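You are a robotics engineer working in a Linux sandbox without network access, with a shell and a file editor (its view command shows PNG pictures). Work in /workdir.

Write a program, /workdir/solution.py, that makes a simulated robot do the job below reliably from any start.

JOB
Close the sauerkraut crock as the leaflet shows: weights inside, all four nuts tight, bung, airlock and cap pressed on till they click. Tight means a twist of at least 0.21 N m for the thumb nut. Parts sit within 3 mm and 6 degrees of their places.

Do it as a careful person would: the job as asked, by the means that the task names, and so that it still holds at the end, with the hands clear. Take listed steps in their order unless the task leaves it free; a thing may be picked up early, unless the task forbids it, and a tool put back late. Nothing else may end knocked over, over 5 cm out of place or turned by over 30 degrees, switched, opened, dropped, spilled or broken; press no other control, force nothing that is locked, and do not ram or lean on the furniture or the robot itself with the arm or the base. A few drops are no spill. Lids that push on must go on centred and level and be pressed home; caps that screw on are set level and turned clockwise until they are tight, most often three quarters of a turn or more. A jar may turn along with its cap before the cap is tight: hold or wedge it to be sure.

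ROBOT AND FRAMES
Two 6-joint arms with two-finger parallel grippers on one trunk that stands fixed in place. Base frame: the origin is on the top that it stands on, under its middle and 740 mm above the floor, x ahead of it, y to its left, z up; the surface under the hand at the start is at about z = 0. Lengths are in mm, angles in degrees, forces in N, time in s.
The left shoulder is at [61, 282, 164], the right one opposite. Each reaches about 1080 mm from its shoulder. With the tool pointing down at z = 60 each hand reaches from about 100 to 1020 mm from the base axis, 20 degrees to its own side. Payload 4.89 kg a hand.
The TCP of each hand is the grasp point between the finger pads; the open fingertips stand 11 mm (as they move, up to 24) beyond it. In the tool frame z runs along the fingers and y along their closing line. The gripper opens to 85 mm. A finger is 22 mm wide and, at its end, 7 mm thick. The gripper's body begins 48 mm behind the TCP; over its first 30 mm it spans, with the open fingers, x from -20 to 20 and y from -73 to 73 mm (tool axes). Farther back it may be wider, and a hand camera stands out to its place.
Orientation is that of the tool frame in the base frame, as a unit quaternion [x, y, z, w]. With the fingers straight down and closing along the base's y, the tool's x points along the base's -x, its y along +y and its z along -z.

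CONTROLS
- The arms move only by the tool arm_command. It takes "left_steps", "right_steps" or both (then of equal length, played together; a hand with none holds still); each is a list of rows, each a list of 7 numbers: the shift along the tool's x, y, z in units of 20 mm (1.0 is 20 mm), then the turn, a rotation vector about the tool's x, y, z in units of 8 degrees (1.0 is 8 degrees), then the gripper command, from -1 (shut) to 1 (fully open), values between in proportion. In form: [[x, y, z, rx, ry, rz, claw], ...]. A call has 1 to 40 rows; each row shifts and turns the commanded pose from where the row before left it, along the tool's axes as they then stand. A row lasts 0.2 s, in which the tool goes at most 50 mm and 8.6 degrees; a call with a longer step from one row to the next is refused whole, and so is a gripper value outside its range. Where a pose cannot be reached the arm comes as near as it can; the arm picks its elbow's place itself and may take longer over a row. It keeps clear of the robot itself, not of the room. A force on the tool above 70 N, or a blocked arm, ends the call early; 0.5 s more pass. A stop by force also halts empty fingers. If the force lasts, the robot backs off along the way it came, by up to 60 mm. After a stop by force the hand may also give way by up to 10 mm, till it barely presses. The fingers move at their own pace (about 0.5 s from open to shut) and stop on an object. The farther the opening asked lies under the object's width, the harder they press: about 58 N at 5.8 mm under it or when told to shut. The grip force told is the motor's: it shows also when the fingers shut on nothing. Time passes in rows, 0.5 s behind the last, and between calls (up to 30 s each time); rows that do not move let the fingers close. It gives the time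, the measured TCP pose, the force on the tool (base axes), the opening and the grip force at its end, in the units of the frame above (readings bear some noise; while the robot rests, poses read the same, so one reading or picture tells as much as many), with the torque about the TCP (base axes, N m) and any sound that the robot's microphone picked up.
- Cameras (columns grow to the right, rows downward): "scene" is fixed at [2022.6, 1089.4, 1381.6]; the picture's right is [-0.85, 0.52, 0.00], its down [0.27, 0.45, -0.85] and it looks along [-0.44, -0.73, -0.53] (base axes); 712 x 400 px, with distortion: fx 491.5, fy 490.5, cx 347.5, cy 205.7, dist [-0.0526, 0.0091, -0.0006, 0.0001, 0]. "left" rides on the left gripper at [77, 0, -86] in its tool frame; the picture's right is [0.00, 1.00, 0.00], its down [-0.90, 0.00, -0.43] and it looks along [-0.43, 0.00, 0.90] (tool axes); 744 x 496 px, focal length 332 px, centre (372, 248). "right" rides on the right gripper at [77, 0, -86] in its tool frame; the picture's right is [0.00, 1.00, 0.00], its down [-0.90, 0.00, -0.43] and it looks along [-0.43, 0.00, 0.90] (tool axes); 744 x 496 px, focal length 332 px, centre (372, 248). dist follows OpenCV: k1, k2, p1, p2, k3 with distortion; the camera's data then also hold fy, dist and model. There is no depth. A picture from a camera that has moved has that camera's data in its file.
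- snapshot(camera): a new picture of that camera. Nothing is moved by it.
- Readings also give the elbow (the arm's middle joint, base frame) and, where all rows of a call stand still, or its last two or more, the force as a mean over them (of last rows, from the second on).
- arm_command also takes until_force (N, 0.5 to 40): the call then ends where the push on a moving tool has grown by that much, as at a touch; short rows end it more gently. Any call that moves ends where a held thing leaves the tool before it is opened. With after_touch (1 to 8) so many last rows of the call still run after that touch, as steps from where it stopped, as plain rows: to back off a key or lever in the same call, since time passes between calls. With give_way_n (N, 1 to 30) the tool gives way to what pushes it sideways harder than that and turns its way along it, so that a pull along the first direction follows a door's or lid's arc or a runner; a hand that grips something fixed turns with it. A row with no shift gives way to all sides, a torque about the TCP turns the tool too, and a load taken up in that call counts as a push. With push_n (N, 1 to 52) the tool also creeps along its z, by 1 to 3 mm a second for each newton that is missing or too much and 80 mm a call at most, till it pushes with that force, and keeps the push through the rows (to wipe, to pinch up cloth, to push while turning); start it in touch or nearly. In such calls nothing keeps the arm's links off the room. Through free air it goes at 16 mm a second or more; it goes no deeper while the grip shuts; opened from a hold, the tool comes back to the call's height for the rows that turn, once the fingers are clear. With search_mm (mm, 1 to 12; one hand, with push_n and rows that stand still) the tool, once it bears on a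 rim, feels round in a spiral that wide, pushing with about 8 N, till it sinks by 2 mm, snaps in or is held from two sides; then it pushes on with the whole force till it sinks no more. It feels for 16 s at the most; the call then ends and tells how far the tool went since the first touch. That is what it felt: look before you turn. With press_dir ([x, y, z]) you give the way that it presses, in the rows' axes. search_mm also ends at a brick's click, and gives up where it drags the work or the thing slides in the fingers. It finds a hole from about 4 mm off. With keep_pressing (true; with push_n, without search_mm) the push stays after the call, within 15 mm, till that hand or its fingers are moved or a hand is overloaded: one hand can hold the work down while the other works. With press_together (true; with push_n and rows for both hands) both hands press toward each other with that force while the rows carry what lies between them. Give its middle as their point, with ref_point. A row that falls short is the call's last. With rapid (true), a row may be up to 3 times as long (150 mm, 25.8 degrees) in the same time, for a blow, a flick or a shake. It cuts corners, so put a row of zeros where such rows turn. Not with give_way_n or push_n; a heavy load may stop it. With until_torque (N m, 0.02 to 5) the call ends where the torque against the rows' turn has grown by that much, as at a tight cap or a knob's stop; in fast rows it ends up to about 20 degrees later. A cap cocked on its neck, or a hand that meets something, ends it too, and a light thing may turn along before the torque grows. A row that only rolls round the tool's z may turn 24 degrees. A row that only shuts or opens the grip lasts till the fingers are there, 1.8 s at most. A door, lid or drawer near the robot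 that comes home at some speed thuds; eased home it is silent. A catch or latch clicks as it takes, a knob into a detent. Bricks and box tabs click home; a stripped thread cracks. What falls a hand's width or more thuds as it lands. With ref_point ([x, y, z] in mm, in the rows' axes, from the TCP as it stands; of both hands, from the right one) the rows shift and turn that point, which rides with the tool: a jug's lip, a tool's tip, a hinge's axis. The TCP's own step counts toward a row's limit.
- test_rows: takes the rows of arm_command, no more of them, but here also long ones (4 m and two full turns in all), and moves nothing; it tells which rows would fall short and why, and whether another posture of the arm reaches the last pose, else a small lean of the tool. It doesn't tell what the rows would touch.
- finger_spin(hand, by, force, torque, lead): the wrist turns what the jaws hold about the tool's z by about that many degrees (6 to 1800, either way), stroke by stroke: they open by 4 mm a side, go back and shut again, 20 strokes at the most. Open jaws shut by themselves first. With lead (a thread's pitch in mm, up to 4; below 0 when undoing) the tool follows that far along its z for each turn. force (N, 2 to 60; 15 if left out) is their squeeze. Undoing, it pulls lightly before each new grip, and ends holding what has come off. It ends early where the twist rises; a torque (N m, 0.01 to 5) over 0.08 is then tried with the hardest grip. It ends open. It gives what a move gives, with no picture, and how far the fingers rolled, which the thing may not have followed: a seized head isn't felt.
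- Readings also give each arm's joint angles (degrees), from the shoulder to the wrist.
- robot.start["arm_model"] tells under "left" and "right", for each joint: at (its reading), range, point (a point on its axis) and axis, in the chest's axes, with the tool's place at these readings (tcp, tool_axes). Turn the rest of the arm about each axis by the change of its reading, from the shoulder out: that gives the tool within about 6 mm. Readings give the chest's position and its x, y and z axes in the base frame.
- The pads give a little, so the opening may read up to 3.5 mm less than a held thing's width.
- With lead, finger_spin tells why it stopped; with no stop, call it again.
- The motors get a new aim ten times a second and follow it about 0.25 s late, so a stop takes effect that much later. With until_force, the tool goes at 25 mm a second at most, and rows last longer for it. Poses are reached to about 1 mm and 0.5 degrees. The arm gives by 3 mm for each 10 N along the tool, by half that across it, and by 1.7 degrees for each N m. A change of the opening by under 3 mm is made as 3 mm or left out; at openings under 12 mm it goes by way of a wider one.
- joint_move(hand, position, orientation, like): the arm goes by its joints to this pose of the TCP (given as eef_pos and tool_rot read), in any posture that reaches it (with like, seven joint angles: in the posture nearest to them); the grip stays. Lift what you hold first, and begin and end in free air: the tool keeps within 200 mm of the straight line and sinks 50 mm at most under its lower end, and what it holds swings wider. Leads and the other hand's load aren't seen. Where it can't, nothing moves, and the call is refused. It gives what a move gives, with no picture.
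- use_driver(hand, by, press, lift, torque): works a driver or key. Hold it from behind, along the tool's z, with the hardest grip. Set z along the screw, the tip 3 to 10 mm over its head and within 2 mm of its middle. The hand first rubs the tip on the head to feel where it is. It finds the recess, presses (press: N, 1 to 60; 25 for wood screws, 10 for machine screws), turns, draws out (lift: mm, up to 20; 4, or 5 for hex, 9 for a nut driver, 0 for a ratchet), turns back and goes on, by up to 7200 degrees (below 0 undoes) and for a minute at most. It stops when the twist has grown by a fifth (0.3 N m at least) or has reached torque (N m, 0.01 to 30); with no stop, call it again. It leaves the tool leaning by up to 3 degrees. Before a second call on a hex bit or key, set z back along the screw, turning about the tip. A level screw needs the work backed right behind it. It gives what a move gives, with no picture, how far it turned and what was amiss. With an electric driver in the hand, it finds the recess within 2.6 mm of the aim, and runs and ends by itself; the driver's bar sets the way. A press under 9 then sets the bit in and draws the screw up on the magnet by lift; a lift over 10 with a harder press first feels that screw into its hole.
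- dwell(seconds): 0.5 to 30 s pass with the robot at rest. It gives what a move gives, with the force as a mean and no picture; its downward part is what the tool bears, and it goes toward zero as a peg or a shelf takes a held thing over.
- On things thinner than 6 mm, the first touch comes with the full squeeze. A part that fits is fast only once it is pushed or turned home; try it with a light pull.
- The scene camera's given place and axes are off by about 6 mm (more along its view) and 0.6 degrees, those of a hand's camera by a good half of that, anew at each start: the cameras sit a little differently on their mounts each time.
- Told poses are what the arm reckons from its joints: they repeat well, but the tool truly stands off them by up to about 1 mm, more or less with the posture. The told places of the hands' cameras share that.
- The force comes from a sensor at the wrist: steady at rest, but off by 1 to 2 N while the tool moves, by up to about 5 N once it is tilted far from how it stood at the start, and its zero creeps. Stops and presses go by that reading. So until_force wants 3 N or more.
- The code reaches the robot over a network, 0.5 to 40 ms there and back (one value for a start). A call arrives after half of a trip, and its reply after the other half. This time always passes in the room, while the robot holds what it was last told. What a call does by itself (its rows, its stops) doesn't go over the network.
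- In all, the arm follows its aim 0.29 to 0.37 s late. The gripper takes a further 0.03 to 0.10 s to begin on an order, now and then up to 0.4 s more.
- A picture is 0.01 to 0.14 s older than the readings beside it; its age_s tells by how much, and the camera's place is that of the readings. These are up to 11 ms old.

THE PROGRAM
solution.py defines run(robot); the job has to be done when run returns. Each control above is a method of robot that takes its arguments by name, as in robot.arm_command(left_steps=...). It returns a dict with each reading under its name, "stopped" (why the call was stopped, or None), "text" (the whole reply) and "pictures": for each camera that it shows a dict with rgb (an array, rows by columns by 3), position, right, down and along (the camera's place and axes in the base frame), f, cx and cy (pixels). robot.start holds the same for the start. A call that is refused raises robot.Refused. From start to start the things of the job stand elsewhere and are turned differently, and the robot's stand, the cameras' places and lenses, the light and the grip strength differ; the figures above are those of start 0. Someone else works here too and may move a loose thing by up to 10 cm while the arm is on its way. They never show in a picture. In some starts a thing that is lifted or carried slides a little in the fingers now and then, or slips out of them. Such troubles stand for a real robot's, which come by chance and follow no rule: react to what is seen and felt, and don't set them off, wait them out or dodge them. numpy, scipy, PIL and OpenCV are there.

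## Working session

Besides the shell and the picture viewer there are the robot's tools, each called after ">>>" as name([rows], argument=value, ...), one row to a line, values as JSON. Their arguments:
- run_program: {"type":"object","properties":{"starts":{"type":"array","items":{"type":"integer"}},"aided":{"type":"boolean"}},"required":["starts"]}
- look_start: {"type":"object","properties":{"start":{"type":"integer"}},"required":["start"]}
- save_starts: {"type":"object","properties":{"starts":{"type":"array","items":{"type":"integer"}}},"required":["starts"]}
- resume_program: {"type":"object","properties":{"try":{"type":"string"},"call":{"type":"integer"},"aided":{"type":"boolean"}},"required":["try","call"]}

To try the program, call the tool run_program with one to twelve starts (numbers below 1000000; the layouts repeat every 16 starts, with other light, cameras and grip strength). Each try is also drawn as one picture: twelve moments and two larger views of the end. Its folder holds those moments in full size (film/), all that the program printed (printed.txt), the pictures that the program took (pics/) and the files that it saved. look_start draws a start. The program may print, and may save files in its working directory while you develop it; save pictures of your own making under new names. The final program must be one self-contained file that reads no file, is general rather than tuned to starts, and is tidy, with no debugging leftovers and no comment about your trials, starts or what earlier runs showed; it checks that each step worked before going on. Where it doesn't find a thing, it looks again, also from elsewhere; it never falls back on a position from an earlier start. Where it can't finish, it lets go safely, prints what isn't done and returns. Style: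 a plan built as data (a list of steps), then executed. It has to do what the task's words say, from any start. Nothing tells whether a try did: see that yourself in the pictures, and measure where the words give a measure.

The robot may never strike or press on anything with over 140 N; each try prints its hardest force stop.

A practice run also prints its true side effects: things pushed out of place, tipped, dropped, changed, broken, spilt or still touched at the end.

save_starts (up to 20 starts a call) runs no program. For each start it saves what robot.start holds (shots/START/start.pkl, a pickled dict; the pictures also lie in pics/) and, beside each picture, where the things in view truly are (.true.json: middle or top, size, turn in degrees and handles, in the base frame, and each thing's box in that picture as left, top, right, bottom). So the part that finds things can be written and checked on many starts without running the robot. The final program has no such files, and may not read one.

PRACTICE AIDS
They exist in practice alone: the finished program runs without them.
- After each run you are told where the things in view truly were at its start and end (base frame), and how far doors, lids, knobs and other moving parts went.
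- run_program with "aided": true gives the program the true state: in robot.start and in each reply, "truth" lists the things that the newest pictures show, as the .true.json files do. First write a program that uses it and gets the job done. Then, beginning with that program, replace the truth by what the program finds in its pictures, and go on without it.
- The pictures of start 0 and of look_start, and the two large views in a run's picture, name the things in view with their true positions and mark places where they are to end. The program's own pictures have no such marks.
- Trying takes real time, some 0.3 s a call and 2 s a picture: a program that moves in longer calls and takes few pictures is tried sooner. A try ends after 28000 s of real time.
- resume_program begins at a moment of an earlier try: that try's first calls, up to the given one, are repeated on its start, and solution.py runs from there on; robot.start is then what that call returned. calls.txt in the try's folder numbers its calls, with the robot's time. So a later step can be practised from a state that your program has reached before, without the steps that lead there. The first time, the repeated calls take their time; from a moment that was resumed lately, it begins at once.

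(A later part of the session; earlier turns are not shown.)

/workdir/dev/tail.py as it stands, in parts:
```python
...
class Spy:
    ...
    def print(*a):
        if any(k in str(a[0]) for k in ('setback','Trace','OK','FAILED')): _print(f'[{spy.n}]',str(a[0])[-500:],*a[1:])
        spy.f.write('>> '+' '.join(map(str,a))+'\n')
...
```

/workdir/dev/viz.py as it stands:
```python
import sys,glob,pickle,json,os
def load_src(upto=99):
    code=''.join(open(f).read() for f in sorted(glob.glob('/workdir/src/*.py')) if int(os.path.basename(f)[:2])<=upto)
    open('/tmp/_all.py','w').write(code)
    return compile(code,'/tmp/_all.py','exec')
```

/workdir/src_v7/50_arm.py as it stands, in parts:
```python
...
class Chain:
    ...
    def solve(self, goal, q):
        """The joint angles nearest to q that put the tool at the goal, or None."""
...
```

```bash
cd /workdir; cat dev/data.py; cat runs/027_start86/pics/$(ls runs/027_start86/pics | grep json | sed -n 5p)
```

```text
import sys; sys.path.insert(0,'/workdir/dev')
from viz import *
exec(load_src(int(os.environ.get('UPTO',99))))
def note(a): pass
np.set_printoptions(suppress=True,precision=1,linewidth=190)
def views_of(LOG):
    out=[]
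    for tag,side,rgb,p,R,mp,mR,tp,tR,w in LOG:
        v=View(dict(rgb=rgb,position=p,right=R[:,0],down=R[:,1],along=R[:,2],f=332.,cx=372,cy=248),Pose(mp,mR),Pose(tp,tR),w); v.tag=tag; v.side=side; out.append(v)
    return out
def survey(s):
    LOG,T=pickle.load(open(glob.glob(f'/workdir/runs/01[56]_start{16+s}/log.pkl')[0],'rb'))
    return views_of(LOG),T
def mont(ims,cols,out='/tmp/m1.png'):
    h=max(i.shape[0] for i in ims); w=max(i.shape[1] for i in ims); rows=(len(ims)+cols-1)//cols
    M=np.zeros((rows*h,cols*w,3),np.uint8)
    for k,i in enumerate(ims): M[k//cols*h:k//cols*h+i.shape[0],k%cols*w:k%cols*w+i.shape[1]]=i if i.ndim==3 else i[...,None]
    s=min(1,2000/M.shape[1],1400/M.shape[0])
    if s<1: M=cv2.resize(M,None,fx=s,fy=s,interpolation=cv2.INTER_AREA)
    cv2.imwrite(out,M[...,::-1])
def calibrated(s):
    f=f'/tmp/cache/cal{s}.pkl'
    V,T=survey(s)
    if not os.path.exists(f):
        c=[t for t in T if 'kraut' in t['name']][0]; M={}
        for side in ('left','right'):
            C=[v for v in V if v.side==side and v.tag=='cal']; m=mount_from_fingers(C[0])
            for v in C: v.mount=m
            m2,ck=calibrate(C,upright(*c['centre'][:2],0,c['yaw'])); M[side]=(m2.p,m2.R,m.p)
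            print(s,side,m.p,Pose().twist_to(m2),ck.p-c['centre'],round(ck.yaw-c['yaw'],1))
        pickle.dump(M,open(f,'wb'))
    M=pickle.load(open(f,'rb'))
    for v in V: v.mount=Pose(*M[v.side][:2]); v.rough=Pose(M[v.side][2])
    return V,T
def crop(v,p,mm=45,size=200):
    c=v.project(np.array(p,float)); r=mm*v.f/np.linalg.norm(v.camera.p-p); k=size/2/r
    return cv2.warpAffine(v.rgb,np.array([[k,0,size/2-k*c[0]],[0,k,size/2-k*c[1]]]),(size,size),flags=cv2.INTER_CUBIC)
def overlay(v,things,col=(0,255,0),im=None):
    im=v.rgb.copy() if im is None else im
    for t in things:
        pts,_=t.shape.contour(t.pose.inv()(v.camera.p)); P=t.pose(pts); P=P[v.shows(P)]
        for u in v.project(P): im[int(round(u[1])),int(round(u[0]))]=col
    return im
NAME={'kraut crock':'crock','crock leaflet':'leaflet','lid tray':'tray','airlock tray':'tray','stoneware weight':'weight','crock gasket':'gasket','crock lid':'lid','airlock cap':'cap','airlock float':'float','thumb nut':'nut','airlock cup':'cup','rubber bung':'bung'}
def run_views(run):
    out={}
    VV=pickle.load(open(f'/workdir/runs/{run}/views.pkl','rb'))
    FF=sorted(glob.glob(f'/workdir/runs/{run}/pics/*_left.png')+glob.glob(f'/workdir/runs/{run}/pics/*_right.png'),key=lambda f:int(os.path.basename(f).split('_')[0]))[-len(VV):]
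    for (n,side,told,mount,tool,w,held),f in zip(VV,FF):
        assert side in f
        def mk(f=f,told=told,mount=mount,tool=tool,w=w,held=held,side=side):
            R=told[1]; v=View(dict(rgb=cv2.imread(f)[...,::-1],position=told[0],right=R[:,0],down=R[:,1],along=R[:,2],f=332.,cx=372,cy=248),Pose(*mount),Pose(*tool),w)
            v.side=side; v.held=held and Thing(held[0],v.tool@Pose(*held[1]).inv()); return v
        mk.held=held and held[0]; out[n]=mk
    return out
def big(v,things,p,mm=30,size=480,cols=((0,255,0),(255,0,0))):
    c=v.project(np.array(p,float)); r=mm*v.f/np.linalg.norm(v.camera.p-p); k=size/2/r
    im=np.ascontiguousarray(crop(v,p,mm,size))
    for t,col in zip(things,cols):
        pts,_=t.shape.contour(t.pose.inv()(v.camera.p)); P=t.pose(pts)
        for u in (v.project(P)-c)*k+size/2: cv2.circle(im,(int(round(u[0])),int(round(u[1]))),1,col,-1)
    return im
def job_of(run,step):
    n,d=pickle.load(open(f'/workdir/runs/{run}/state.pkl','rb'))[step]
    class F: start=pickle.load(open('/workdir/shots/0/start.pkl','rb'))
    F.start.update(d['start']); job=Job(F); PL=[*WEIGHTS,GASKET,LID,*NUTS,BUNG,CUP,FLOAT,CAP]
    for a,e in zip(job.arms,d['arms']):
        a.mount,a.camera,a.opening=Pose(*e['mount']),Pose(*e['camera']),e['opening']
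        a.pose=a.measured=pointing((290,310*a.sign,650)); a.q=a.chain.posture(a.pose); a.parked=a.bulk
    job.crock=Thing('crock',Pose(*d['crock'])); job.others=[Thing(k,Pose(*p),sc) for k,p,sc in d['others']]
    job.fitted={PL[i]:Thing(PL[i].kind,Pose(*p)) for i,p in d['fitted']}; job.calibrated=True
    return job
{"position": [443.2, 289.6, 511.4], "right": [-0.0059, 1.0, 0.0006], "down": [0.974, 0.0057, 0.2265], "along": [0.2264, 0.0019, -0.974], "f": 332.0, "cx": 372.0, "cy": 248.0, "age_s": 0.016}
```

```bash
cd /workdir; cat > /tmp/chk.py <<'E'
import sys,glob,json,os,numpy as np,cv2
def load(run):
    out=[]
    for f in sorted(glob.glob(f'/workdir/runs/{run}/pics/*_left.json')+glob.glob(f'/workdir/runs/{run}/pics/*_right.json'),key=lambda f:int(os.path.basename(f).split('_')[0])):
        d=json.load(open(f)); d['f_']=f[:-5]+'.png'; d['n']=int(os.path.basename(f).split('_')[0]); out.append(d)
    return out
def proj(d,p):
    q=np.array(p)-d['position']; z=q@d['along']
    return np.array([372+332*(q@d['right'])/z,248+332*(q@d['down'])/z]),z
def crop(d,p,mm,size):
    c,z=proj(d,p); r=mm*332/z; k=size/2/r
    im=cv2.warpAffine(cv2.imread(d['f_']),np.array([[k,0,size/2-k*c[0]],[0,k,size/2-k*c[1]]]),(size,size),flags=cv2.INTER_CUBIC)
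    return im
if __name__=='__main__':
    for s in (86,):
        D=load(f'027_start{s}')
        for d in D: print(d['n'],os.path.basename(d['f_']),np.round(d['position']),np.round(d['along'],2))
E
python3 /tmp/chk.py | sed -n '1,200p'
```

```text
0 000_left.png [542. 301. 390.] [ 0.43 -0.   -0.9 ]
0 000_right.png [ 462. -154.  454.] [ 0.43 -0.   -0.9 ]
2 002_left.png [426. 221. 516.] [-0.33 -0.   -0.94]
4 004_left.png [443. 290. 511.] [ 0.23  0.   -0.97]
8 008_right.png [ 425. -220.  515.] [-0.33 -0.   -0.94]
10 010_right.png [ 444. -290.  510.] [ 0.23  0.   -0.97]
15 015_left.png [312.  40. 328.] [ 0.66 -0.12 -0.74]
17 017_left.png [478. 128. 324.] [ 0.17 -0.47 -0.87]
20 020_left.png [675. 154. 327.] [-0.48 -0.47 -0.74]
24 024_right.png [308. -37. 327.] [ 0.66  0.12 -0.74]
27 027_right.png [ 474. -126.  324.] [ 0.17  0.47 -0.86]
29 029_right.png [ 672. -152.  327.] [-0.48  0.47 -0.74]
32 032_right.png [ 655. -432.  283.] [-0.01  0.43 -0.9 ]
34 034_right.png [ 656. -431.  204.] [-0.02  0.42 -0.91]
41 041_right.png [ 656. -430.  135.] [-0.02  0.43 -0.9 ]
46 046_right.png [497. -39. 345.] [ 0.01  0.43 -0.9 ]
48 048_right.png [495. -75. 305.] [ 0.01  0.43 -0.9 ]
58 058_left.png [426. 219. 516.] [-0.34  0.   -0.94]
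60 060_left.png [498. 196. 511.] [ 0.21  0.1  -0.97]
65 065_right.png [ 427. -220.  515.] [-0.34 -0.   -0.94]
68 068_right.png [ 498. -244.  511.] [ 0.2   0.09 -0.97]
72 072_left.png [310. -38. 328.] [ 0.66  0.12 -0.74]
74 074_left.png [434. 103. 324.] [ 0.32 -0.39 -0.86]
76 076_left.png [610. 193. 328.] [-0.28 -0.61 -0.74]
80 080_right.png [ 336. -107.  328.] [ 0.58  0.34 -0.74]
82 082_right.png [ 521. -134.  324.] [-0.    0.5  -0.87]
85 085_right.png [715. -90. 329.] [-0.61  0.28 -0.74]
88 088_right.png [407. -23. 274.] [ 0.49  0.13 -0.86]
90 090_right.png [522. -89. 275.] [-0.13  0.48 -0.87]
93 093_right.png [ 457. -101.  281.] [ 0.01 -0.43 -0.9 ]
95 095_right.png [455. -99. 206.] [ 0.01 -0.43 -0.9 ]
101 101_right.png [ 457. -100.  135.] [ 0.01 -0.43 -0.9 ]
105 105_right.png [541. -42. 344.] [ 0.01  0.44 -0.9 ]
108 108_right.png [540. -77. 306.] [ 0.02  0.42 -0.91]
117 117_right.png [451. -25. 289.] [ 0.48  0.13 -0.87]
119 119_right.png [567. -91. 276.] [-0.13  0.48 -0.86]
122 122_right.png [ 389. -355.  281.] [ 0.36 -0.24 -0.9 ]
124 124_right.png [ 389. -354.  193.] [ 0.36 -0.24 -0.9 ]
129 129_right.png [ 390. -337.  124.] [ 0.31 -0.3  -0.9 ]
134 134_right.png [476. -64. 326.] [ 0.43 -0.01 -0.9 ]
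136 136_right.png [441. -63. 286.] [ 0.43 -0.01 -0.9 ]
145 145_right.png [428. -24. 299.] [ 0.48  0.13 -0.87]
147 147_right.png [546. -91. 299.] [-0.13  0.48 -0.87]
149 149_right.png [ 547. -214.  281.] [ 0.42  0.12 -0.9 ]
152 152_right.png [ 547. -213.  196.] [ 0.41  0.12 -0.91]
162 162_left.png [427. 221. 516.] [-0.33 -0.   -0.94]
164 164_left.png [398. 244. 511.] [ 0.21 -0.09 -0.97]
168 168_right.png [ 426. -220.  514.] [-0.34 -0.   -0.94]
170 170_right.png [ 397. -196.  510.] [ 0.21 -0.1  -0.97]
174 174_left.png [336. 108. 328.] [ 0.58 -0.34 -0.74]
176 176_left.png [521. 136. 323.] [-0.   -0.5  -0.87]
178 178_left.png [715.  91. 328.] [-0.61 -0.28 -0.74]
181 181_right.png [309.  38. 326.] [ 0.66 -0.12 -0.74]
184 184_right.png [ 435. -104.  324.] [ 0.32  0.39 -0.86]
186 186_right.png [ 610. -194.  327.] [-0.28  0.61 -0.74]
190 190_left.png [ 466. -158.  281.] [ 0.38 -0.19 -0.9 ]
192 192_left.png [ 465. -160.  198.] [ 0.38 -0.19 -0.9 ]
197 197_left.png [ 466. -159.  128.] [ 0.38 -0.19 -0.9 ]
202 202_left.png [486.  24. 338.] [ 0.36 -0.23 -0.91]
204 204_left.png [455.  42. 298.] [ 0.36 -0.23 -0.9 ]
212 212_left.png [429.  25. 312.] [ 0.48 -0.13 -0.87]
214 214_left.png [545.  92. 312.] [-0.12 -0.48 -0.87]
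216 216_left.png [501. 230. 290.] [ 0.07 -0.42 -0.9 ]
219 219_left.png [501. 229. 191.] [ 0.07 -0.42 -0.9 ]
224 224_left.png [501. 229. 123.] [ 0.07 -0.42 -0.9 ]
228 228_left.png [428.  86. 340.] [ 0.36 -0.23 -0.9 ]
230 230_left.png [398. 103. 299.] [ 0.36 -0.23 -0.9 ]
241 241_left.png [373.  86. 330.] [ 0.48 -0.13 -0.87]
243 243_left.png [488. 152. 332.] [-0.13 -0.48 -0.87]
245 245_left.png [390. 103. 317.] [ 0.37 -0.22 -0.9 ]
247 247_left.png [390. 102. 318.] [ 0.37 -0.21 -0.91]
260 260_left.png [444. 230. 304.] [ 0.42 -0.06 -0.9 ]
262 262_left.png [444. 230. 194.] [ 0.42 -0.05 -0.9 ]
267 267_left.png [443. 231. 122.] [ 0.42 -0.07 -0.9 ]
271 271_left.png [534. -37. 341.] [ 0.37 -0.22 -0.9 ]
273 273_left.png [503. -19. 302.] [ 0.37 -0.23 -0.9 ]
283 283_left.png [478. -35. 330.] [ 0.49 -0.13 -0.86]
285 285_left.png [596.  32. 330.] [-0.14 -0.48 -0.87]
287 287_left.png [502. -20. 317.] [ 0.37 -0.21 -0.9 ]
289 289_left.png [503. -21. 317.] [ 0.37 -0.21 -0.9 ]
301 301_right.png [692. -48. 291.] [-0.29  0.31 -0.9 ]
303 303_right.png [693. -49. 186.] [-0.29  0.31 -0.9 ]
308 308_right.png [709. -65.  97.] [-0.44  0.48 -0.76]
312 312_right.png [402. -99. 331.] [ 0.48  0.43 -0.76]
314 314_right.png [ 376. -121.  280.] [ 0.49  0.43 -0.76]
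324 324_right.png [359. -76. 330.] [ 0.48  0.12 -0.87]
326 326_right.png [ 475. -146.  330.] [-0.13  0.49 -0.86]
328 328_right.png [384. -93. 315.] [ 0.37  0.21 -0.9 ]
330 330_right.png [383. -92. 316.] [ 0.37  0.21 -0.9 ]
343 343_left.png [551. 194. 303.] [ 0.43 -0.01 -0.9 ]
345 345_left.png [551. 194. 193.] [ 0.43 -0.01 -0.9 ]
350 350_left.png [560. 196. 131.] [ 0.35 -0.03 -0.94]
354 354_left.png [543.  91. 342.] [ 0.29 -0.31 -0.9 ]
356 356_left.png [520. 115. 302.] [ 0.3  -0.31 -0.9 ]
367 367_left.png [483.  84. 332.] [ 0.47 -0.13 -0.87]
369 369_left.png [598. 150. 330.] [-0.13 -0.48 -0.87]
371 371_left.png [508.  98. 317.] [ 0.37 -0.21 -0.9 ]
373 373_left.png [507.  98. 318.] [ 0.37 -0.21 -0.9 ]
384 384_left.png [388. 102. 313.] [ 0.37 -0.21 -0.9 ]
386 386_left.png [388. 102. 313.] [ 0.37 -0.21 -0.9 ]
396 396_left.png [502. -21. 313.] [ 0.37 -0.21 -0.9 ]
398 398_left.png [503. -20. 314.] [ 0.38 -0.22 -0.9 ]
408 408_left.png [383. -16. 314.] [ 0.37 -0.21 -0.9 ]
410 410_left.png [384. -16. 312.] [ 0.37 -0.22 -0.9 ]
420 420_left.png [496.  60. 313.] [ 0.43 -0.   -0.9 ]
422 422_left.png [496.  60. 313.] [ 0.43 -0.   -0.9 ]
431 431_left.png [387. 102. 311.] [ 0.37 -0.22 -0.9 ]
433 433_left.png [388. 103. 312.] [ 0.37 -0.21 -0.9 ]
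443 443_left.png [530.   8. 311.] [ 0.22 -0.37 -0.9 ]
445 445_left.png [531.   8. 312.] [ 0.21 -0.37 -0.9 ]
454 454_left.png [373. -56. 311.] [ 0.43  0.   -0.9 ]
456 456_left.png [373. -56. 311.] [ 0.43 -0.   -0.9 ]
465 465_left.png [505.  21. 311.] [ 0.37  0.22 -0.9 ]
467 467_left.png [506.  22. 312.] [ 0.37  0.21 -0.91]
477 477_left.png [360.  87. 325.] [ 0.48 -0.13 -0.87]
479 479_left.png [476. 154. 324.] [-0.13 -0.49 -0.86]
481 481_left.png [477. -34. 324.] [ 0.48 -0.13 -0.87]
483 483_left.png [594.  33. 324.] [-0.13 -0.48 -0.86]
485 485_left.png [358. -31. 324.] [ 0.49 -0.13 -0.86]
487 487_left.png [474.  35. 324.] [-0.13 -0.48 -0.87]
489 489_left.png [480.  86. 325.] [ 0.48 -0.14 -0.86]
491 491_left.png [595. 150. 325.] [-0.13 -0.48 -0.87]
493 493_left.png [430. 279. 289.] [ 0.12 -0.42 -0.9 ]
495 495_left.png [431. 279. 198.] [ 0.11 -0.42 -0.9 ]
500 500_left.png [433. 278. 129.] [ 0.1  -0.42 -0.9 ]
504 504_left.png [474.  24. 346.] [ 0.37 -0.24 -0.9 ]
506 506_left.png [446.  44. 307.] [ 0.36 -0.24 -0.9 ]
515 515_left.png [419.  28. 334.] [ 0.48 -0.14 -0.87]
517 517_left.png [536.  93. 335.] [-0.13 -0.48 -0.87]
520 520_left.png [443.  40. 335.] [ 0.38 -0.21 -0.9 ]
522 522_left.png [443.  41. 335.] [ 0.37 -0.22 -0.9 ]
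530 530_left.png [420.  27. 333.] [ 0.47 -0.13 -0.87]
532 532_left.png [535.  93. 333.] [-0.13 -0.48 -0.87]
536 536_right.png [369. 306. 337.] [ 0.28 -0.19 -0.94]
538 538_right.png [367. 305. 198.] [ 0.28 -0.18 -0.94]
543 543_right.png [408. 281. 148.] [ 0.27 -0.19 -0.94]
547 547_right.png [437. -69. 329.] [ 0.68  0.66 -0.33]
549 549_right.png [420. -86. 265.] [ 0.68  0.66 -0.33]
558 558_right.png [417. -22. 370.] [ 0.49  0.13 -0.86]
560 560_right.png [533. -89. 371.] [-0.13  0.48 -0.87]
562 562_right.png [444. -37. 389.] [ 0.37  0.22 -0.9 ]
565 565_right.png [443. -36. 388.] [ 0.38  0.22 -0.9 ]
574 574_right.png [419. -22. 370.] [ 0.48  0.13 -0.87]
576 576_right.png [533. -89. 369.] [-0.13  0.49 -0.86]
579 579_left.png [406. 368. 355.] [ 0.4   0.17 -0.9 ]
581 581_left.png [408. 367. 206.] [ 0.39  0.17 -0.9 ]
586 586_left.png [407. 375. 140.] [ 0.41  0.12 -0.9 ]
590 590_left.png [475.  25. 421.] [ 0.37 -0.24 -0.9 ]
592 592_left.png [444.  44. 380.] [ 0.37 -0.23 -0.9 ]
600 600_left.png [419.  27. 376.] [ 0.48 -0.13 -0.87]
602 602_left.png [534.  94. 376.] [-0.13 -0.49 -0.86]
604 604_left.png [564. 315. 356.] [ 0.42  0.12 -0.9 ]
607 607_left.png [565. 314. 184.] [ 0.41  0.12 -0.9 ]
612 612_left.png [566. 312. 116.] [ 0.41  0.13 -0.9 ]
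616 616_left.png [479.  35. 399.] [ 0.3  -0.32 -0.9 ]
618 618_left.png [456.  59. 358.] [ 0.3  -0.31 -0.9 ]
627 627_left.png [419.  28. 396.] [ 0.48 -0.13 -0.87]
629 629_left.png [534.  93. 397.] [-0.13 -0.48 -0.87]
631 631_left.png [443.  41. 392.] [ 0.37 -0.22 -0.9 ]
633 633_left.png [443.  40. 392.] [ 0.37 -0.22 -0.9 ]
641 641_left.png [418.  27. 394.] [ 0.48 -0.13 -0.87]
643 643_left.png [535.  93. 395.] [-0.13 -0.48 -0.87]
```

```bash
cd /workdir; cat > /tmp/chk2.py <<'E'
import sys; sys.path.insert(0,'/tmp')
from chk import *
S=(80,81,84,86,88,91,92,94,98,101,109,111)
def insp(d): 
    a=np.abs(d['along']); return abs(a[2]-0.865)<0.015 and abs(max(a[:2])-0.48)<0.03 and abs(min(a[:2])-0.13)<0.03
def meet(a,b):
    A=np.zeros((3,3));B=np.zeros(3)
    for d in (a,b):
        u=np.array(d['along']);P=np.eye(3)-np.outer(u,u);A+=P;B+=P@d['position']
    return np.linalg.solve(A,B)
W=[];F=[]
for s in S:
    D=[d for d in load(f'027_start{s}') if insp(d)]
    pairs=[(a,b,meet(a,b)) for a,b in zip(D,D[1:]) if b['n']-a['n']<=4 and np.dot(a['along'],b['along'])<0.9]
    c=pairs[-1][2]
    pairs=[p for p in pairs if np.linalg.norm(p[2][:2]-c[:2])<25]
    print(s,np.round(c),[(a['n'],int(m[2])) for a,b,m in pairs])
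    low=[p for p in pairs if p[2][2]<c[2]-90]
    a,b,m=low[-1]
    im=crop(a,(m[0],m[1],100),135,470); cv2.putText(im,f"{s} #{a['n']}",(5,25),0,.8,(0,255,0),2); W.append(im)
    fl=[p for p in pairs if abs(p[2][2]-c[2])<45 and p[2][2]<c[2]-10]
    a,b,m=fl[-1]
    im=crop(a,m,45,470); cv2.putText(im,f"{s} #{a['n']}",(5,25),0,.8,(0,255,0),2); F.append(im)
for L,o in ((W,'/tmp/w.png'),(F,'/tmp/f.png')):
    cv2.imwrite(o,np.vstack([np.hstack(L[i:i+4]) for i in (0,4,8)]))
E
python3 /tmp/chk2.py
```

```text
80 [520.  46. 230.] [(72, 117), (130, 133), (158, 149), (428, 206), (465, 170), (482, 168), (509, 206), (525, 204), (589, 210), (615, 232), (630, 230)]
81 [599.  64. 230.] [(58, 118), (90, 119), (120, 133), (189, 147), (491, 169), (507, 165), (534, 204), (549, 203), (574, 210), (601, 230), (616, 229)]
84 [510. -36. 230.] [(70, 117), (101, 119), (132, 135), (159, 145), (437, 210), (466, 166), (482, 164), (509, 207), (524, 201), (550, 210), (576, 232), (592, 230)]
86 [510.   2. 230.] [(88, 113), (145, 134), (212, 146), (479, 208), (515, 170), (530, 167), (558, 207), (574, 206), (600, 213), (627, 233), (641, 229)]
88 [525. -44. 228.] [(58, 116), (88, 117), (118, 134), (146, 148), (425, 20), (496, 170), (511, 166), (538, 204), (553, 203), (579, 211), (605, 230), (620, 228)]
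91 [560. 117. 229.] [(72, 118), (102, 119), (132, 134), (160, 148), (503, 169), (519, 168), (546, 205), (562, 203), (588, 211), (614, 231), (629, 229)]
92 [566.  62. 233.] [(72, 115), (173, 132), (201, 147), (502, 170), (519, 168), (544, 206), (560, 205), (585, 213), (612, 232), (626, 232)]
94 [513. -33. 231.] [(124, 119), (153, 133), (180, 147), (447, 173), (484, 169), (501, 168), (527, 205), (542, 205), (567, 213), (594, 231), (608, 231)]
98 [509.  17. 229.] [(58, 115), (117, 130), (145, 146), (450, 168), (466, 166), (493, 204), (508, 204), (534, 209), (561, 230), (575, 228)]
101 [437.  99. 231.] [(72, 119), (133, 136), (161, 147), (440, 195), (470, 170), (488, 169), (516, 205), (530, 204), (593, 212), (620, 232), (635, 231)]
109 [496.  33. 230.] [(58, 119), (147, 119), (174, 135), (201, 149), (539, 170), (554, 165), (580, 204), (595, 204), (620, 209), (647, 232), (661, 229)]
111 [470. -39. 230.] [(58, 116), (118, 134), (146, 146), (451, 104), (488, 171), (502, 167), (531, 204), (546, 203), (573, 209), (599, 231), (615, 229)]
```

View /tmp/w.png

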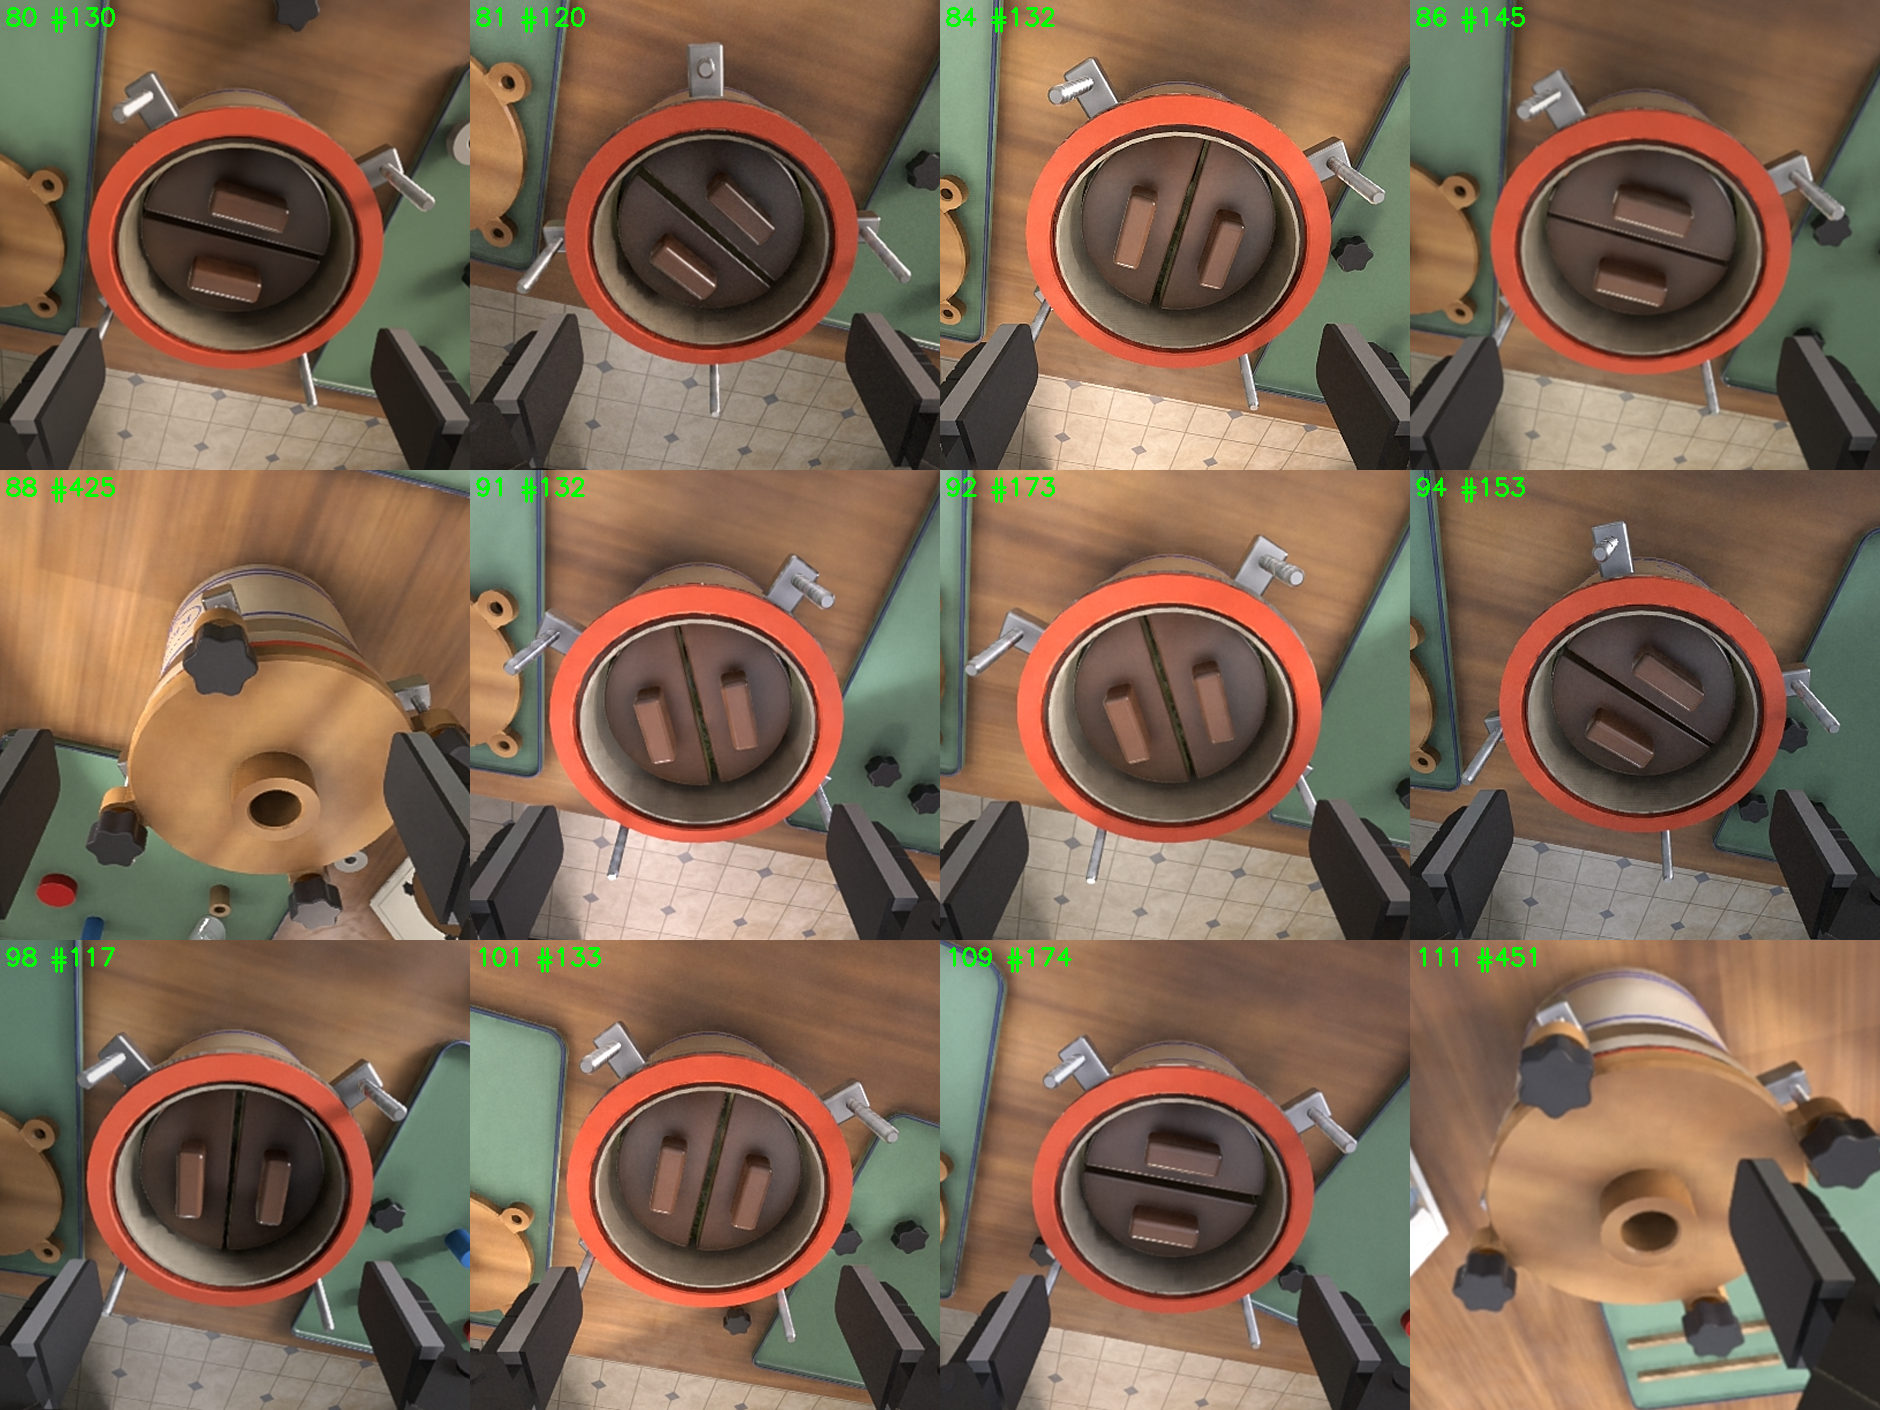

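View /tmp/f.png

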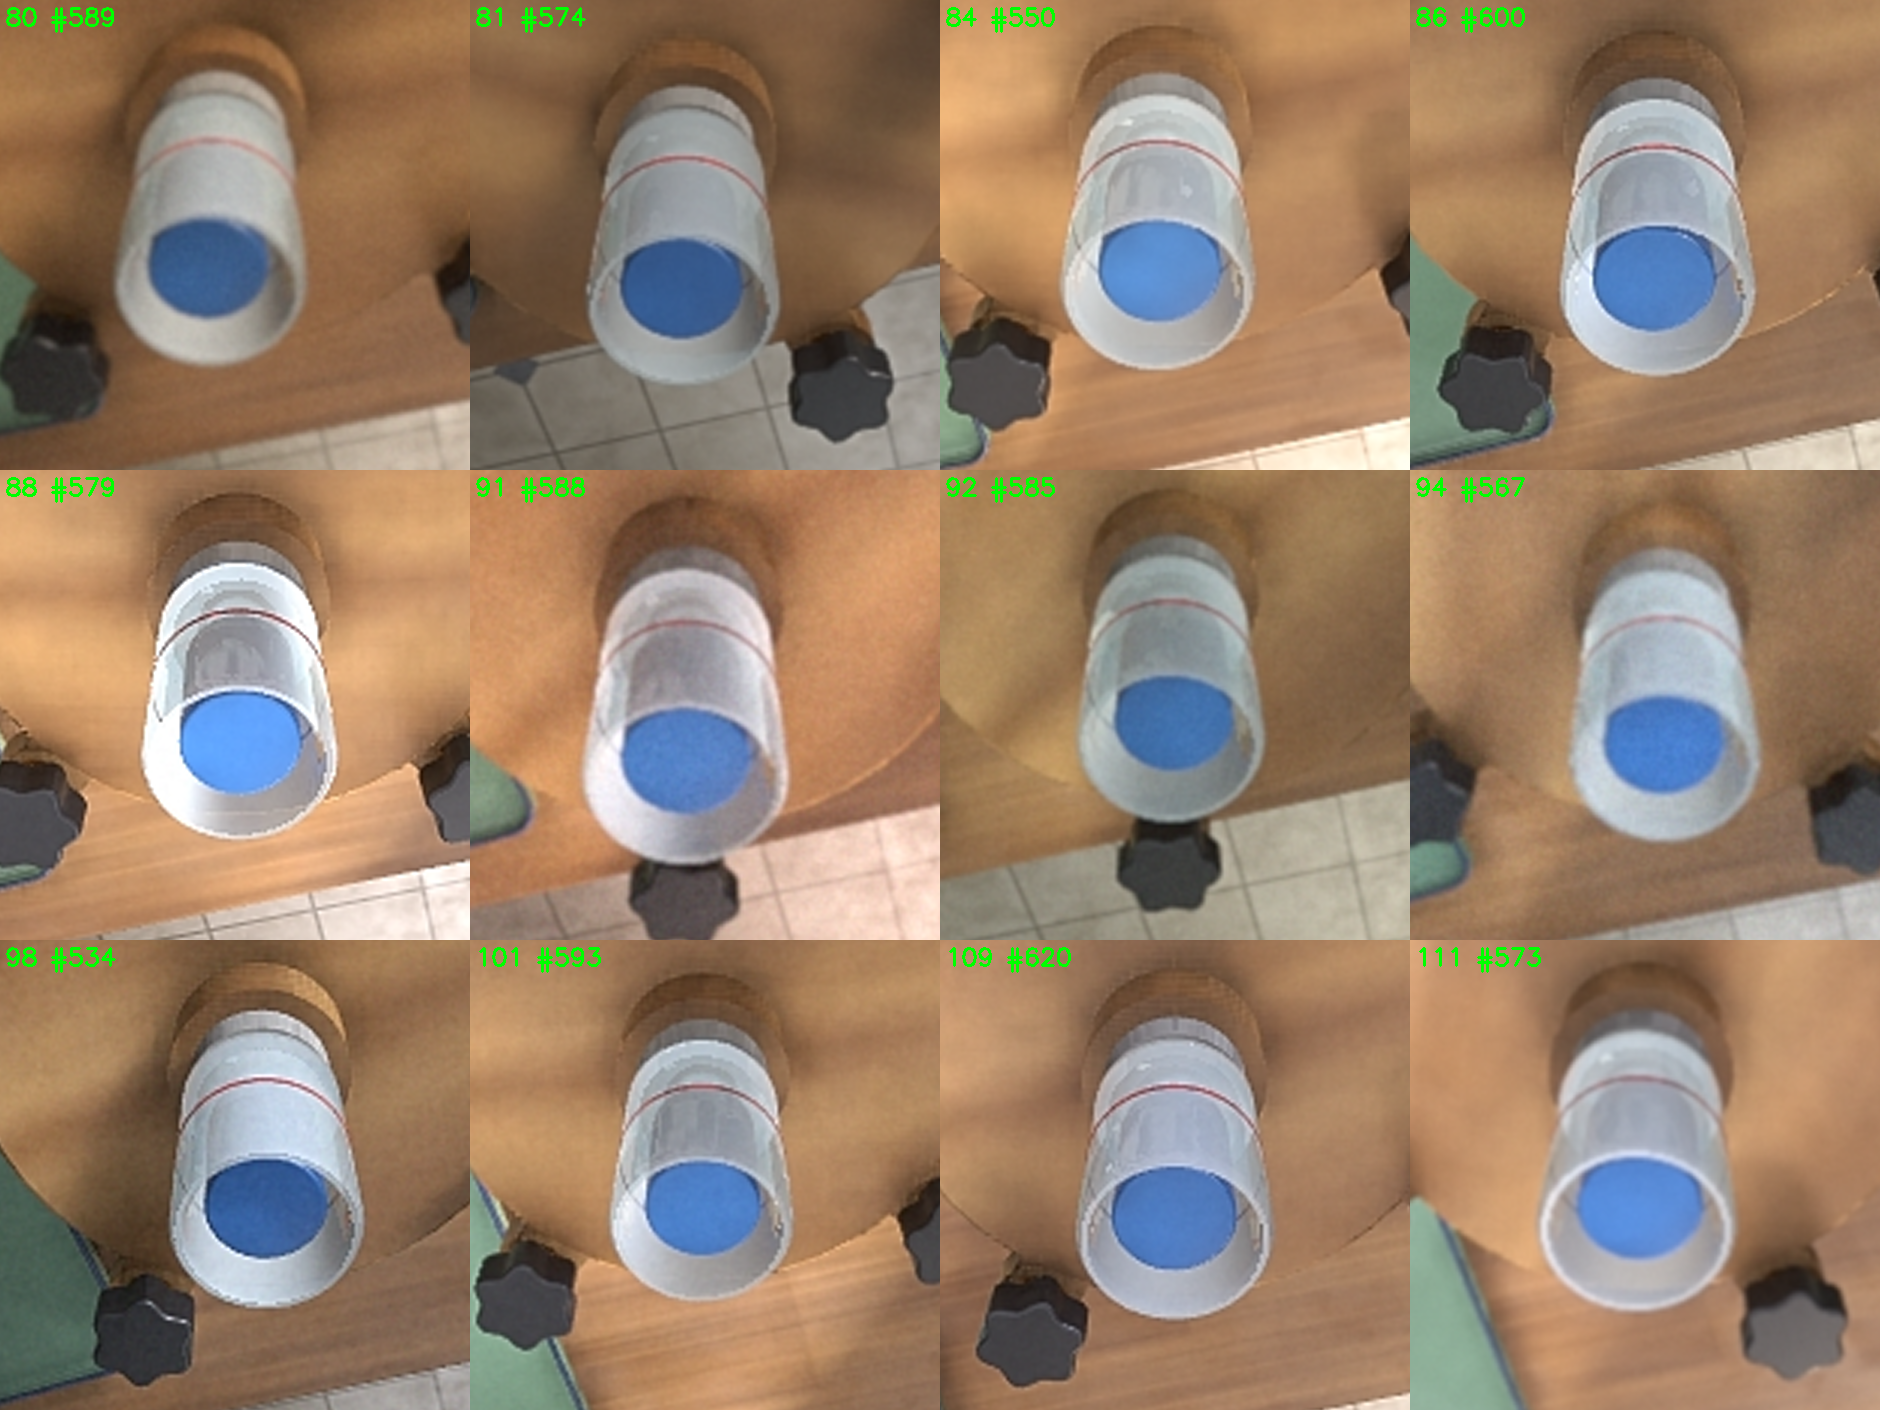

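```bash
cd /workdir; grep -n "^def \|^class \|^    def " solution.py | head -150; grep -n -i "weight" solution.py
```

```text
26:def unit(v):
30:def turn(axis, degrees=1.0):
35:def rotvec(matrix):
39:def angle(a, b):
43:def swing(a, b):
51:def wrap(degrees, period=360.0):
55:def heading(degrees):
59:class Pose:
62:    def __init__(self, p=(0, 0, 0), R=np.eye(3)):
65:    def __matmul__(self, other):
68:    def __call__(self, points):
71:    def inv(self):
74:    def shifted(self, by):
77:    def nudged(self, twist):
81:    def twist_to(self, other):
85:    def axis(self):
89:    def yaw(self):
93:    def tilt(self):
97:def alike(a, b, within):
102:def upright(x, y, z, yaw=0.0):
108:def circle(radius, at=(0, 0), lobes=0, depth=0.0):
114:def polygon(corners, step=1.5):
123:def box(x0, x1, y0, y1, yaw=0.0, step=1.5):
127:def half_disc(radius, gap):
132:def stack(outline, heights):
136:class Shape:
141:    def __init__(self, prisms, holes=(), faint=False):
164:    def _cells(self, outline):
170:    def _wall(outline, z0, z1):
175:    def _rim(self, wall, end):
182:    def inside(self, points, well=False):
188:    def hides(self, points, eye):
199:    def contour(self, eye):
214:class Squashed:
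217:    def __init__(self, shape, across, share):
220:    def contour(self, eye):
225:class Lines:
228:    def __init__(self, ends, step):
234:    def contour(self, eye):
238:class Board(Lines):
241:    def __init__(self, foot, top, half_width):
249:    def hides(self, points, eye):
265:class Grip:
279:    def opening(self):
284:class Kind:
299:    def sure(self):
333:class Thing:
340:    def shape(self):
344:    def body(self):
348:    def middle(self):
352:    def heights(self):
356:def gap(a, b):
361:def floor_under(point, things):
367:def lying(shape, tilt, azimuth, at, floor):
383:def finger_reach(width):
389:def gripper_shape(width):
402:def gripper_balls(width):
418:def load_balls(part, hold):
424:def placed(balls, pose):
430:def background(image):
435:class View:
438:    def __init__(self, picture, mount, tool, width):
447:    def camera(self):
451:    def hand(self):
455:    def project(self, points):
459:    def shows(self, points, blockers=()):
468:    def cover(self, bodies):
477:    def colours(self):
488:    def sample(self, image, pixels):
492:    def edges(self, shape, pose, reach, blockers=()):
520:def borne_out(miss, strength):
525:def twist_rows(points, slope, about):
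530:def robust_step(rows, miss, strength, scale, spread, strayed):
540:def fit(shape, guess, views, spread, reaches, blockers=(), frame=Pose()):
559:def plainest(plain, free):
564:def calibrate(views, crock):
584:def mount_from_fingers(view):
606:class Overhead:
611:    def __init__(self, views, area, blockers):
617:    def merge(self, height, measure):
633:    def edges(self, height):
641:    def peaks(self, response, count, share, apart=14):
648:    def by_outline(self, kind, floor):
670:    def by_colour(self, kind, height):
679:def best_views(views, point, blockers, count=4):
685:def colour_share(kind, pose, views, blockers):
693:def tinted(thing, views, blockers):
702:def refit(name, guess, views, spread, blockers, reaches=REACHES):
706:def settle(name, guesses, views, blockers, spread=FLAT):
716:def right_way_round(part, views, blockers):
723:    def foot_shows(pose):
738:def restings(kind, tilts, spot, floor, spins=(0,)):
745:def distinct(things):
751:def square(middle, half):
755:def solids(things):
760:def find(name, views, known, area=TABLE, floor=None, upon=()):
766:    def ground(point):
769:    def seen(guesses):
789:def label_side(crock, views):
791:    def lettering(pose):
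798:def choose(candidates, known):
800:    def merit(thing):
823:class Setback(Exception):
827:def pointing(point, yaw=0.0, pitch=0.0):
832:def line(start, goal, shift=ROW_SHIFT):
839:def sweep(start, goal, extra, bow):
853:class Chain:
858:    def __init__(self, model, chest):
875:    def frames(self, q):
880:    def balls(self, q):
885:    def solve(self, goal, q):
901:    def allows(self, q, margin=0.0):
906:    def posture(self, goal):
917:class Arm:
920:    def __init__(self, robot, side):
930:    def call(self, control, **arguments):
936:    def take_in(self, reply, aim=None):
951:    def grips(self, part):
955:    def play(self, poses, **options):
967:    def follow(self, poses):
971:    def glide(self, goal, shift=20.0):
974:    def feel(self, goal, force, shift=5.0):
979:    def push(self, force, **options):
983:    def grip(self, opening):
987:    def open_wide(self):
991:    def spin(self, by, torque):
1005:    def look(self):
1010:    def see_hold(self, view, freedoms, reaches):
1023:    def gazing(self, point, azimuth, slant, distance):
1029:    def hand(self):
1035:    def bulk(self):
1046:def lean_cost(pose):
1051:class Room:
1054:    def __init__(self, arm, other, things, ceiling):
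1060:    def gaps(self, balls):
1067:    def crowding(self, q):
1072:    def posture_cost(self, pose):
1076:    def cost(self, pose, opening, way=Z, load=None):
1083:    def _cost(self, pose, hand, way, load):
1095:    def raised(self, pose, extra=0.0):
1100:    def route(self, goal):
1113:    def route_cost(self, rise, across, limit):
1128:def holds(name):
1142:class Grasp:
1150:    def hover(self):
1154:def best_seat(room, name, hold, seats):
1160:def best_grasp(room, part, seats, failed=(), near=None):
1193:class Place:
1209:    def height(self):
1214:class Job:
312:    "weight": Kind(Shape([(half_disc(52.8, 2.2), 0, 17), (box(-19.7, 19.7, 16.3, 29.7), 17, 35)]),
534:        weight = strength / (1 + ((miss - rows @ step) / scale) ** 2) ** 2
535:        normal = rows.T @ (rows * weight[:, None]) + np.diag(1 / spread ** 2)
536:        step = np.linalg.solve(normal, rows.T @ (miss * weight) - strayed / spread ** 2)
619:        total, weights = 0.0, 2e-7
629:            weight = cv2.erode(lay(mask), np.ones((3, 3))) * ahead / ((away ** 2).sum(2) + z * z)
630:            total, weights = total + weight * measure(view, lay), weights + weight
631:        return total / weights
1182:STOCK = (["tray"], ["stand", "weight", "gasket", "lid"], ["cap", "float", "nut", "cup", "bung"])
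1694:WEIGHTS = [Place("weight", upright(0, 0, 88, yaw), "crock") for yaw in (0, 180)]
1706:    *[(f"put weight {n} in the crock", Job.put, place) for n, place in enumerate(WEIGHTS, 1)],
```

```bash
cd /workdir; cat > /tmp/chk3.py <<'E'
import sys; sys.path.insert(0,'/tmp')
from chk import *
L=[]
for s,n,c in ((88,118,(525,-44)),(111,118,(470,-39)),(86,145,(510,2)),(86,147,(510,2)),(86,88,(510,2)),(86,90,(510,2))):
    d=[d for d in load(f'027_start{s}') if d['n']==n][0]
    im=crop(d,(*c,100),105,620); cv2.putText(im,f"{s} #{n}",(5,25),0,.8,(0,255,0),2); L.append(im)
cv2.imwrite('/tmp/w2.png',np.vstack([np.hstack(L[:3]),np.hstack(L[3:])]))
E
python3 /tmp/chk3.py
```

```text
(no output)
```

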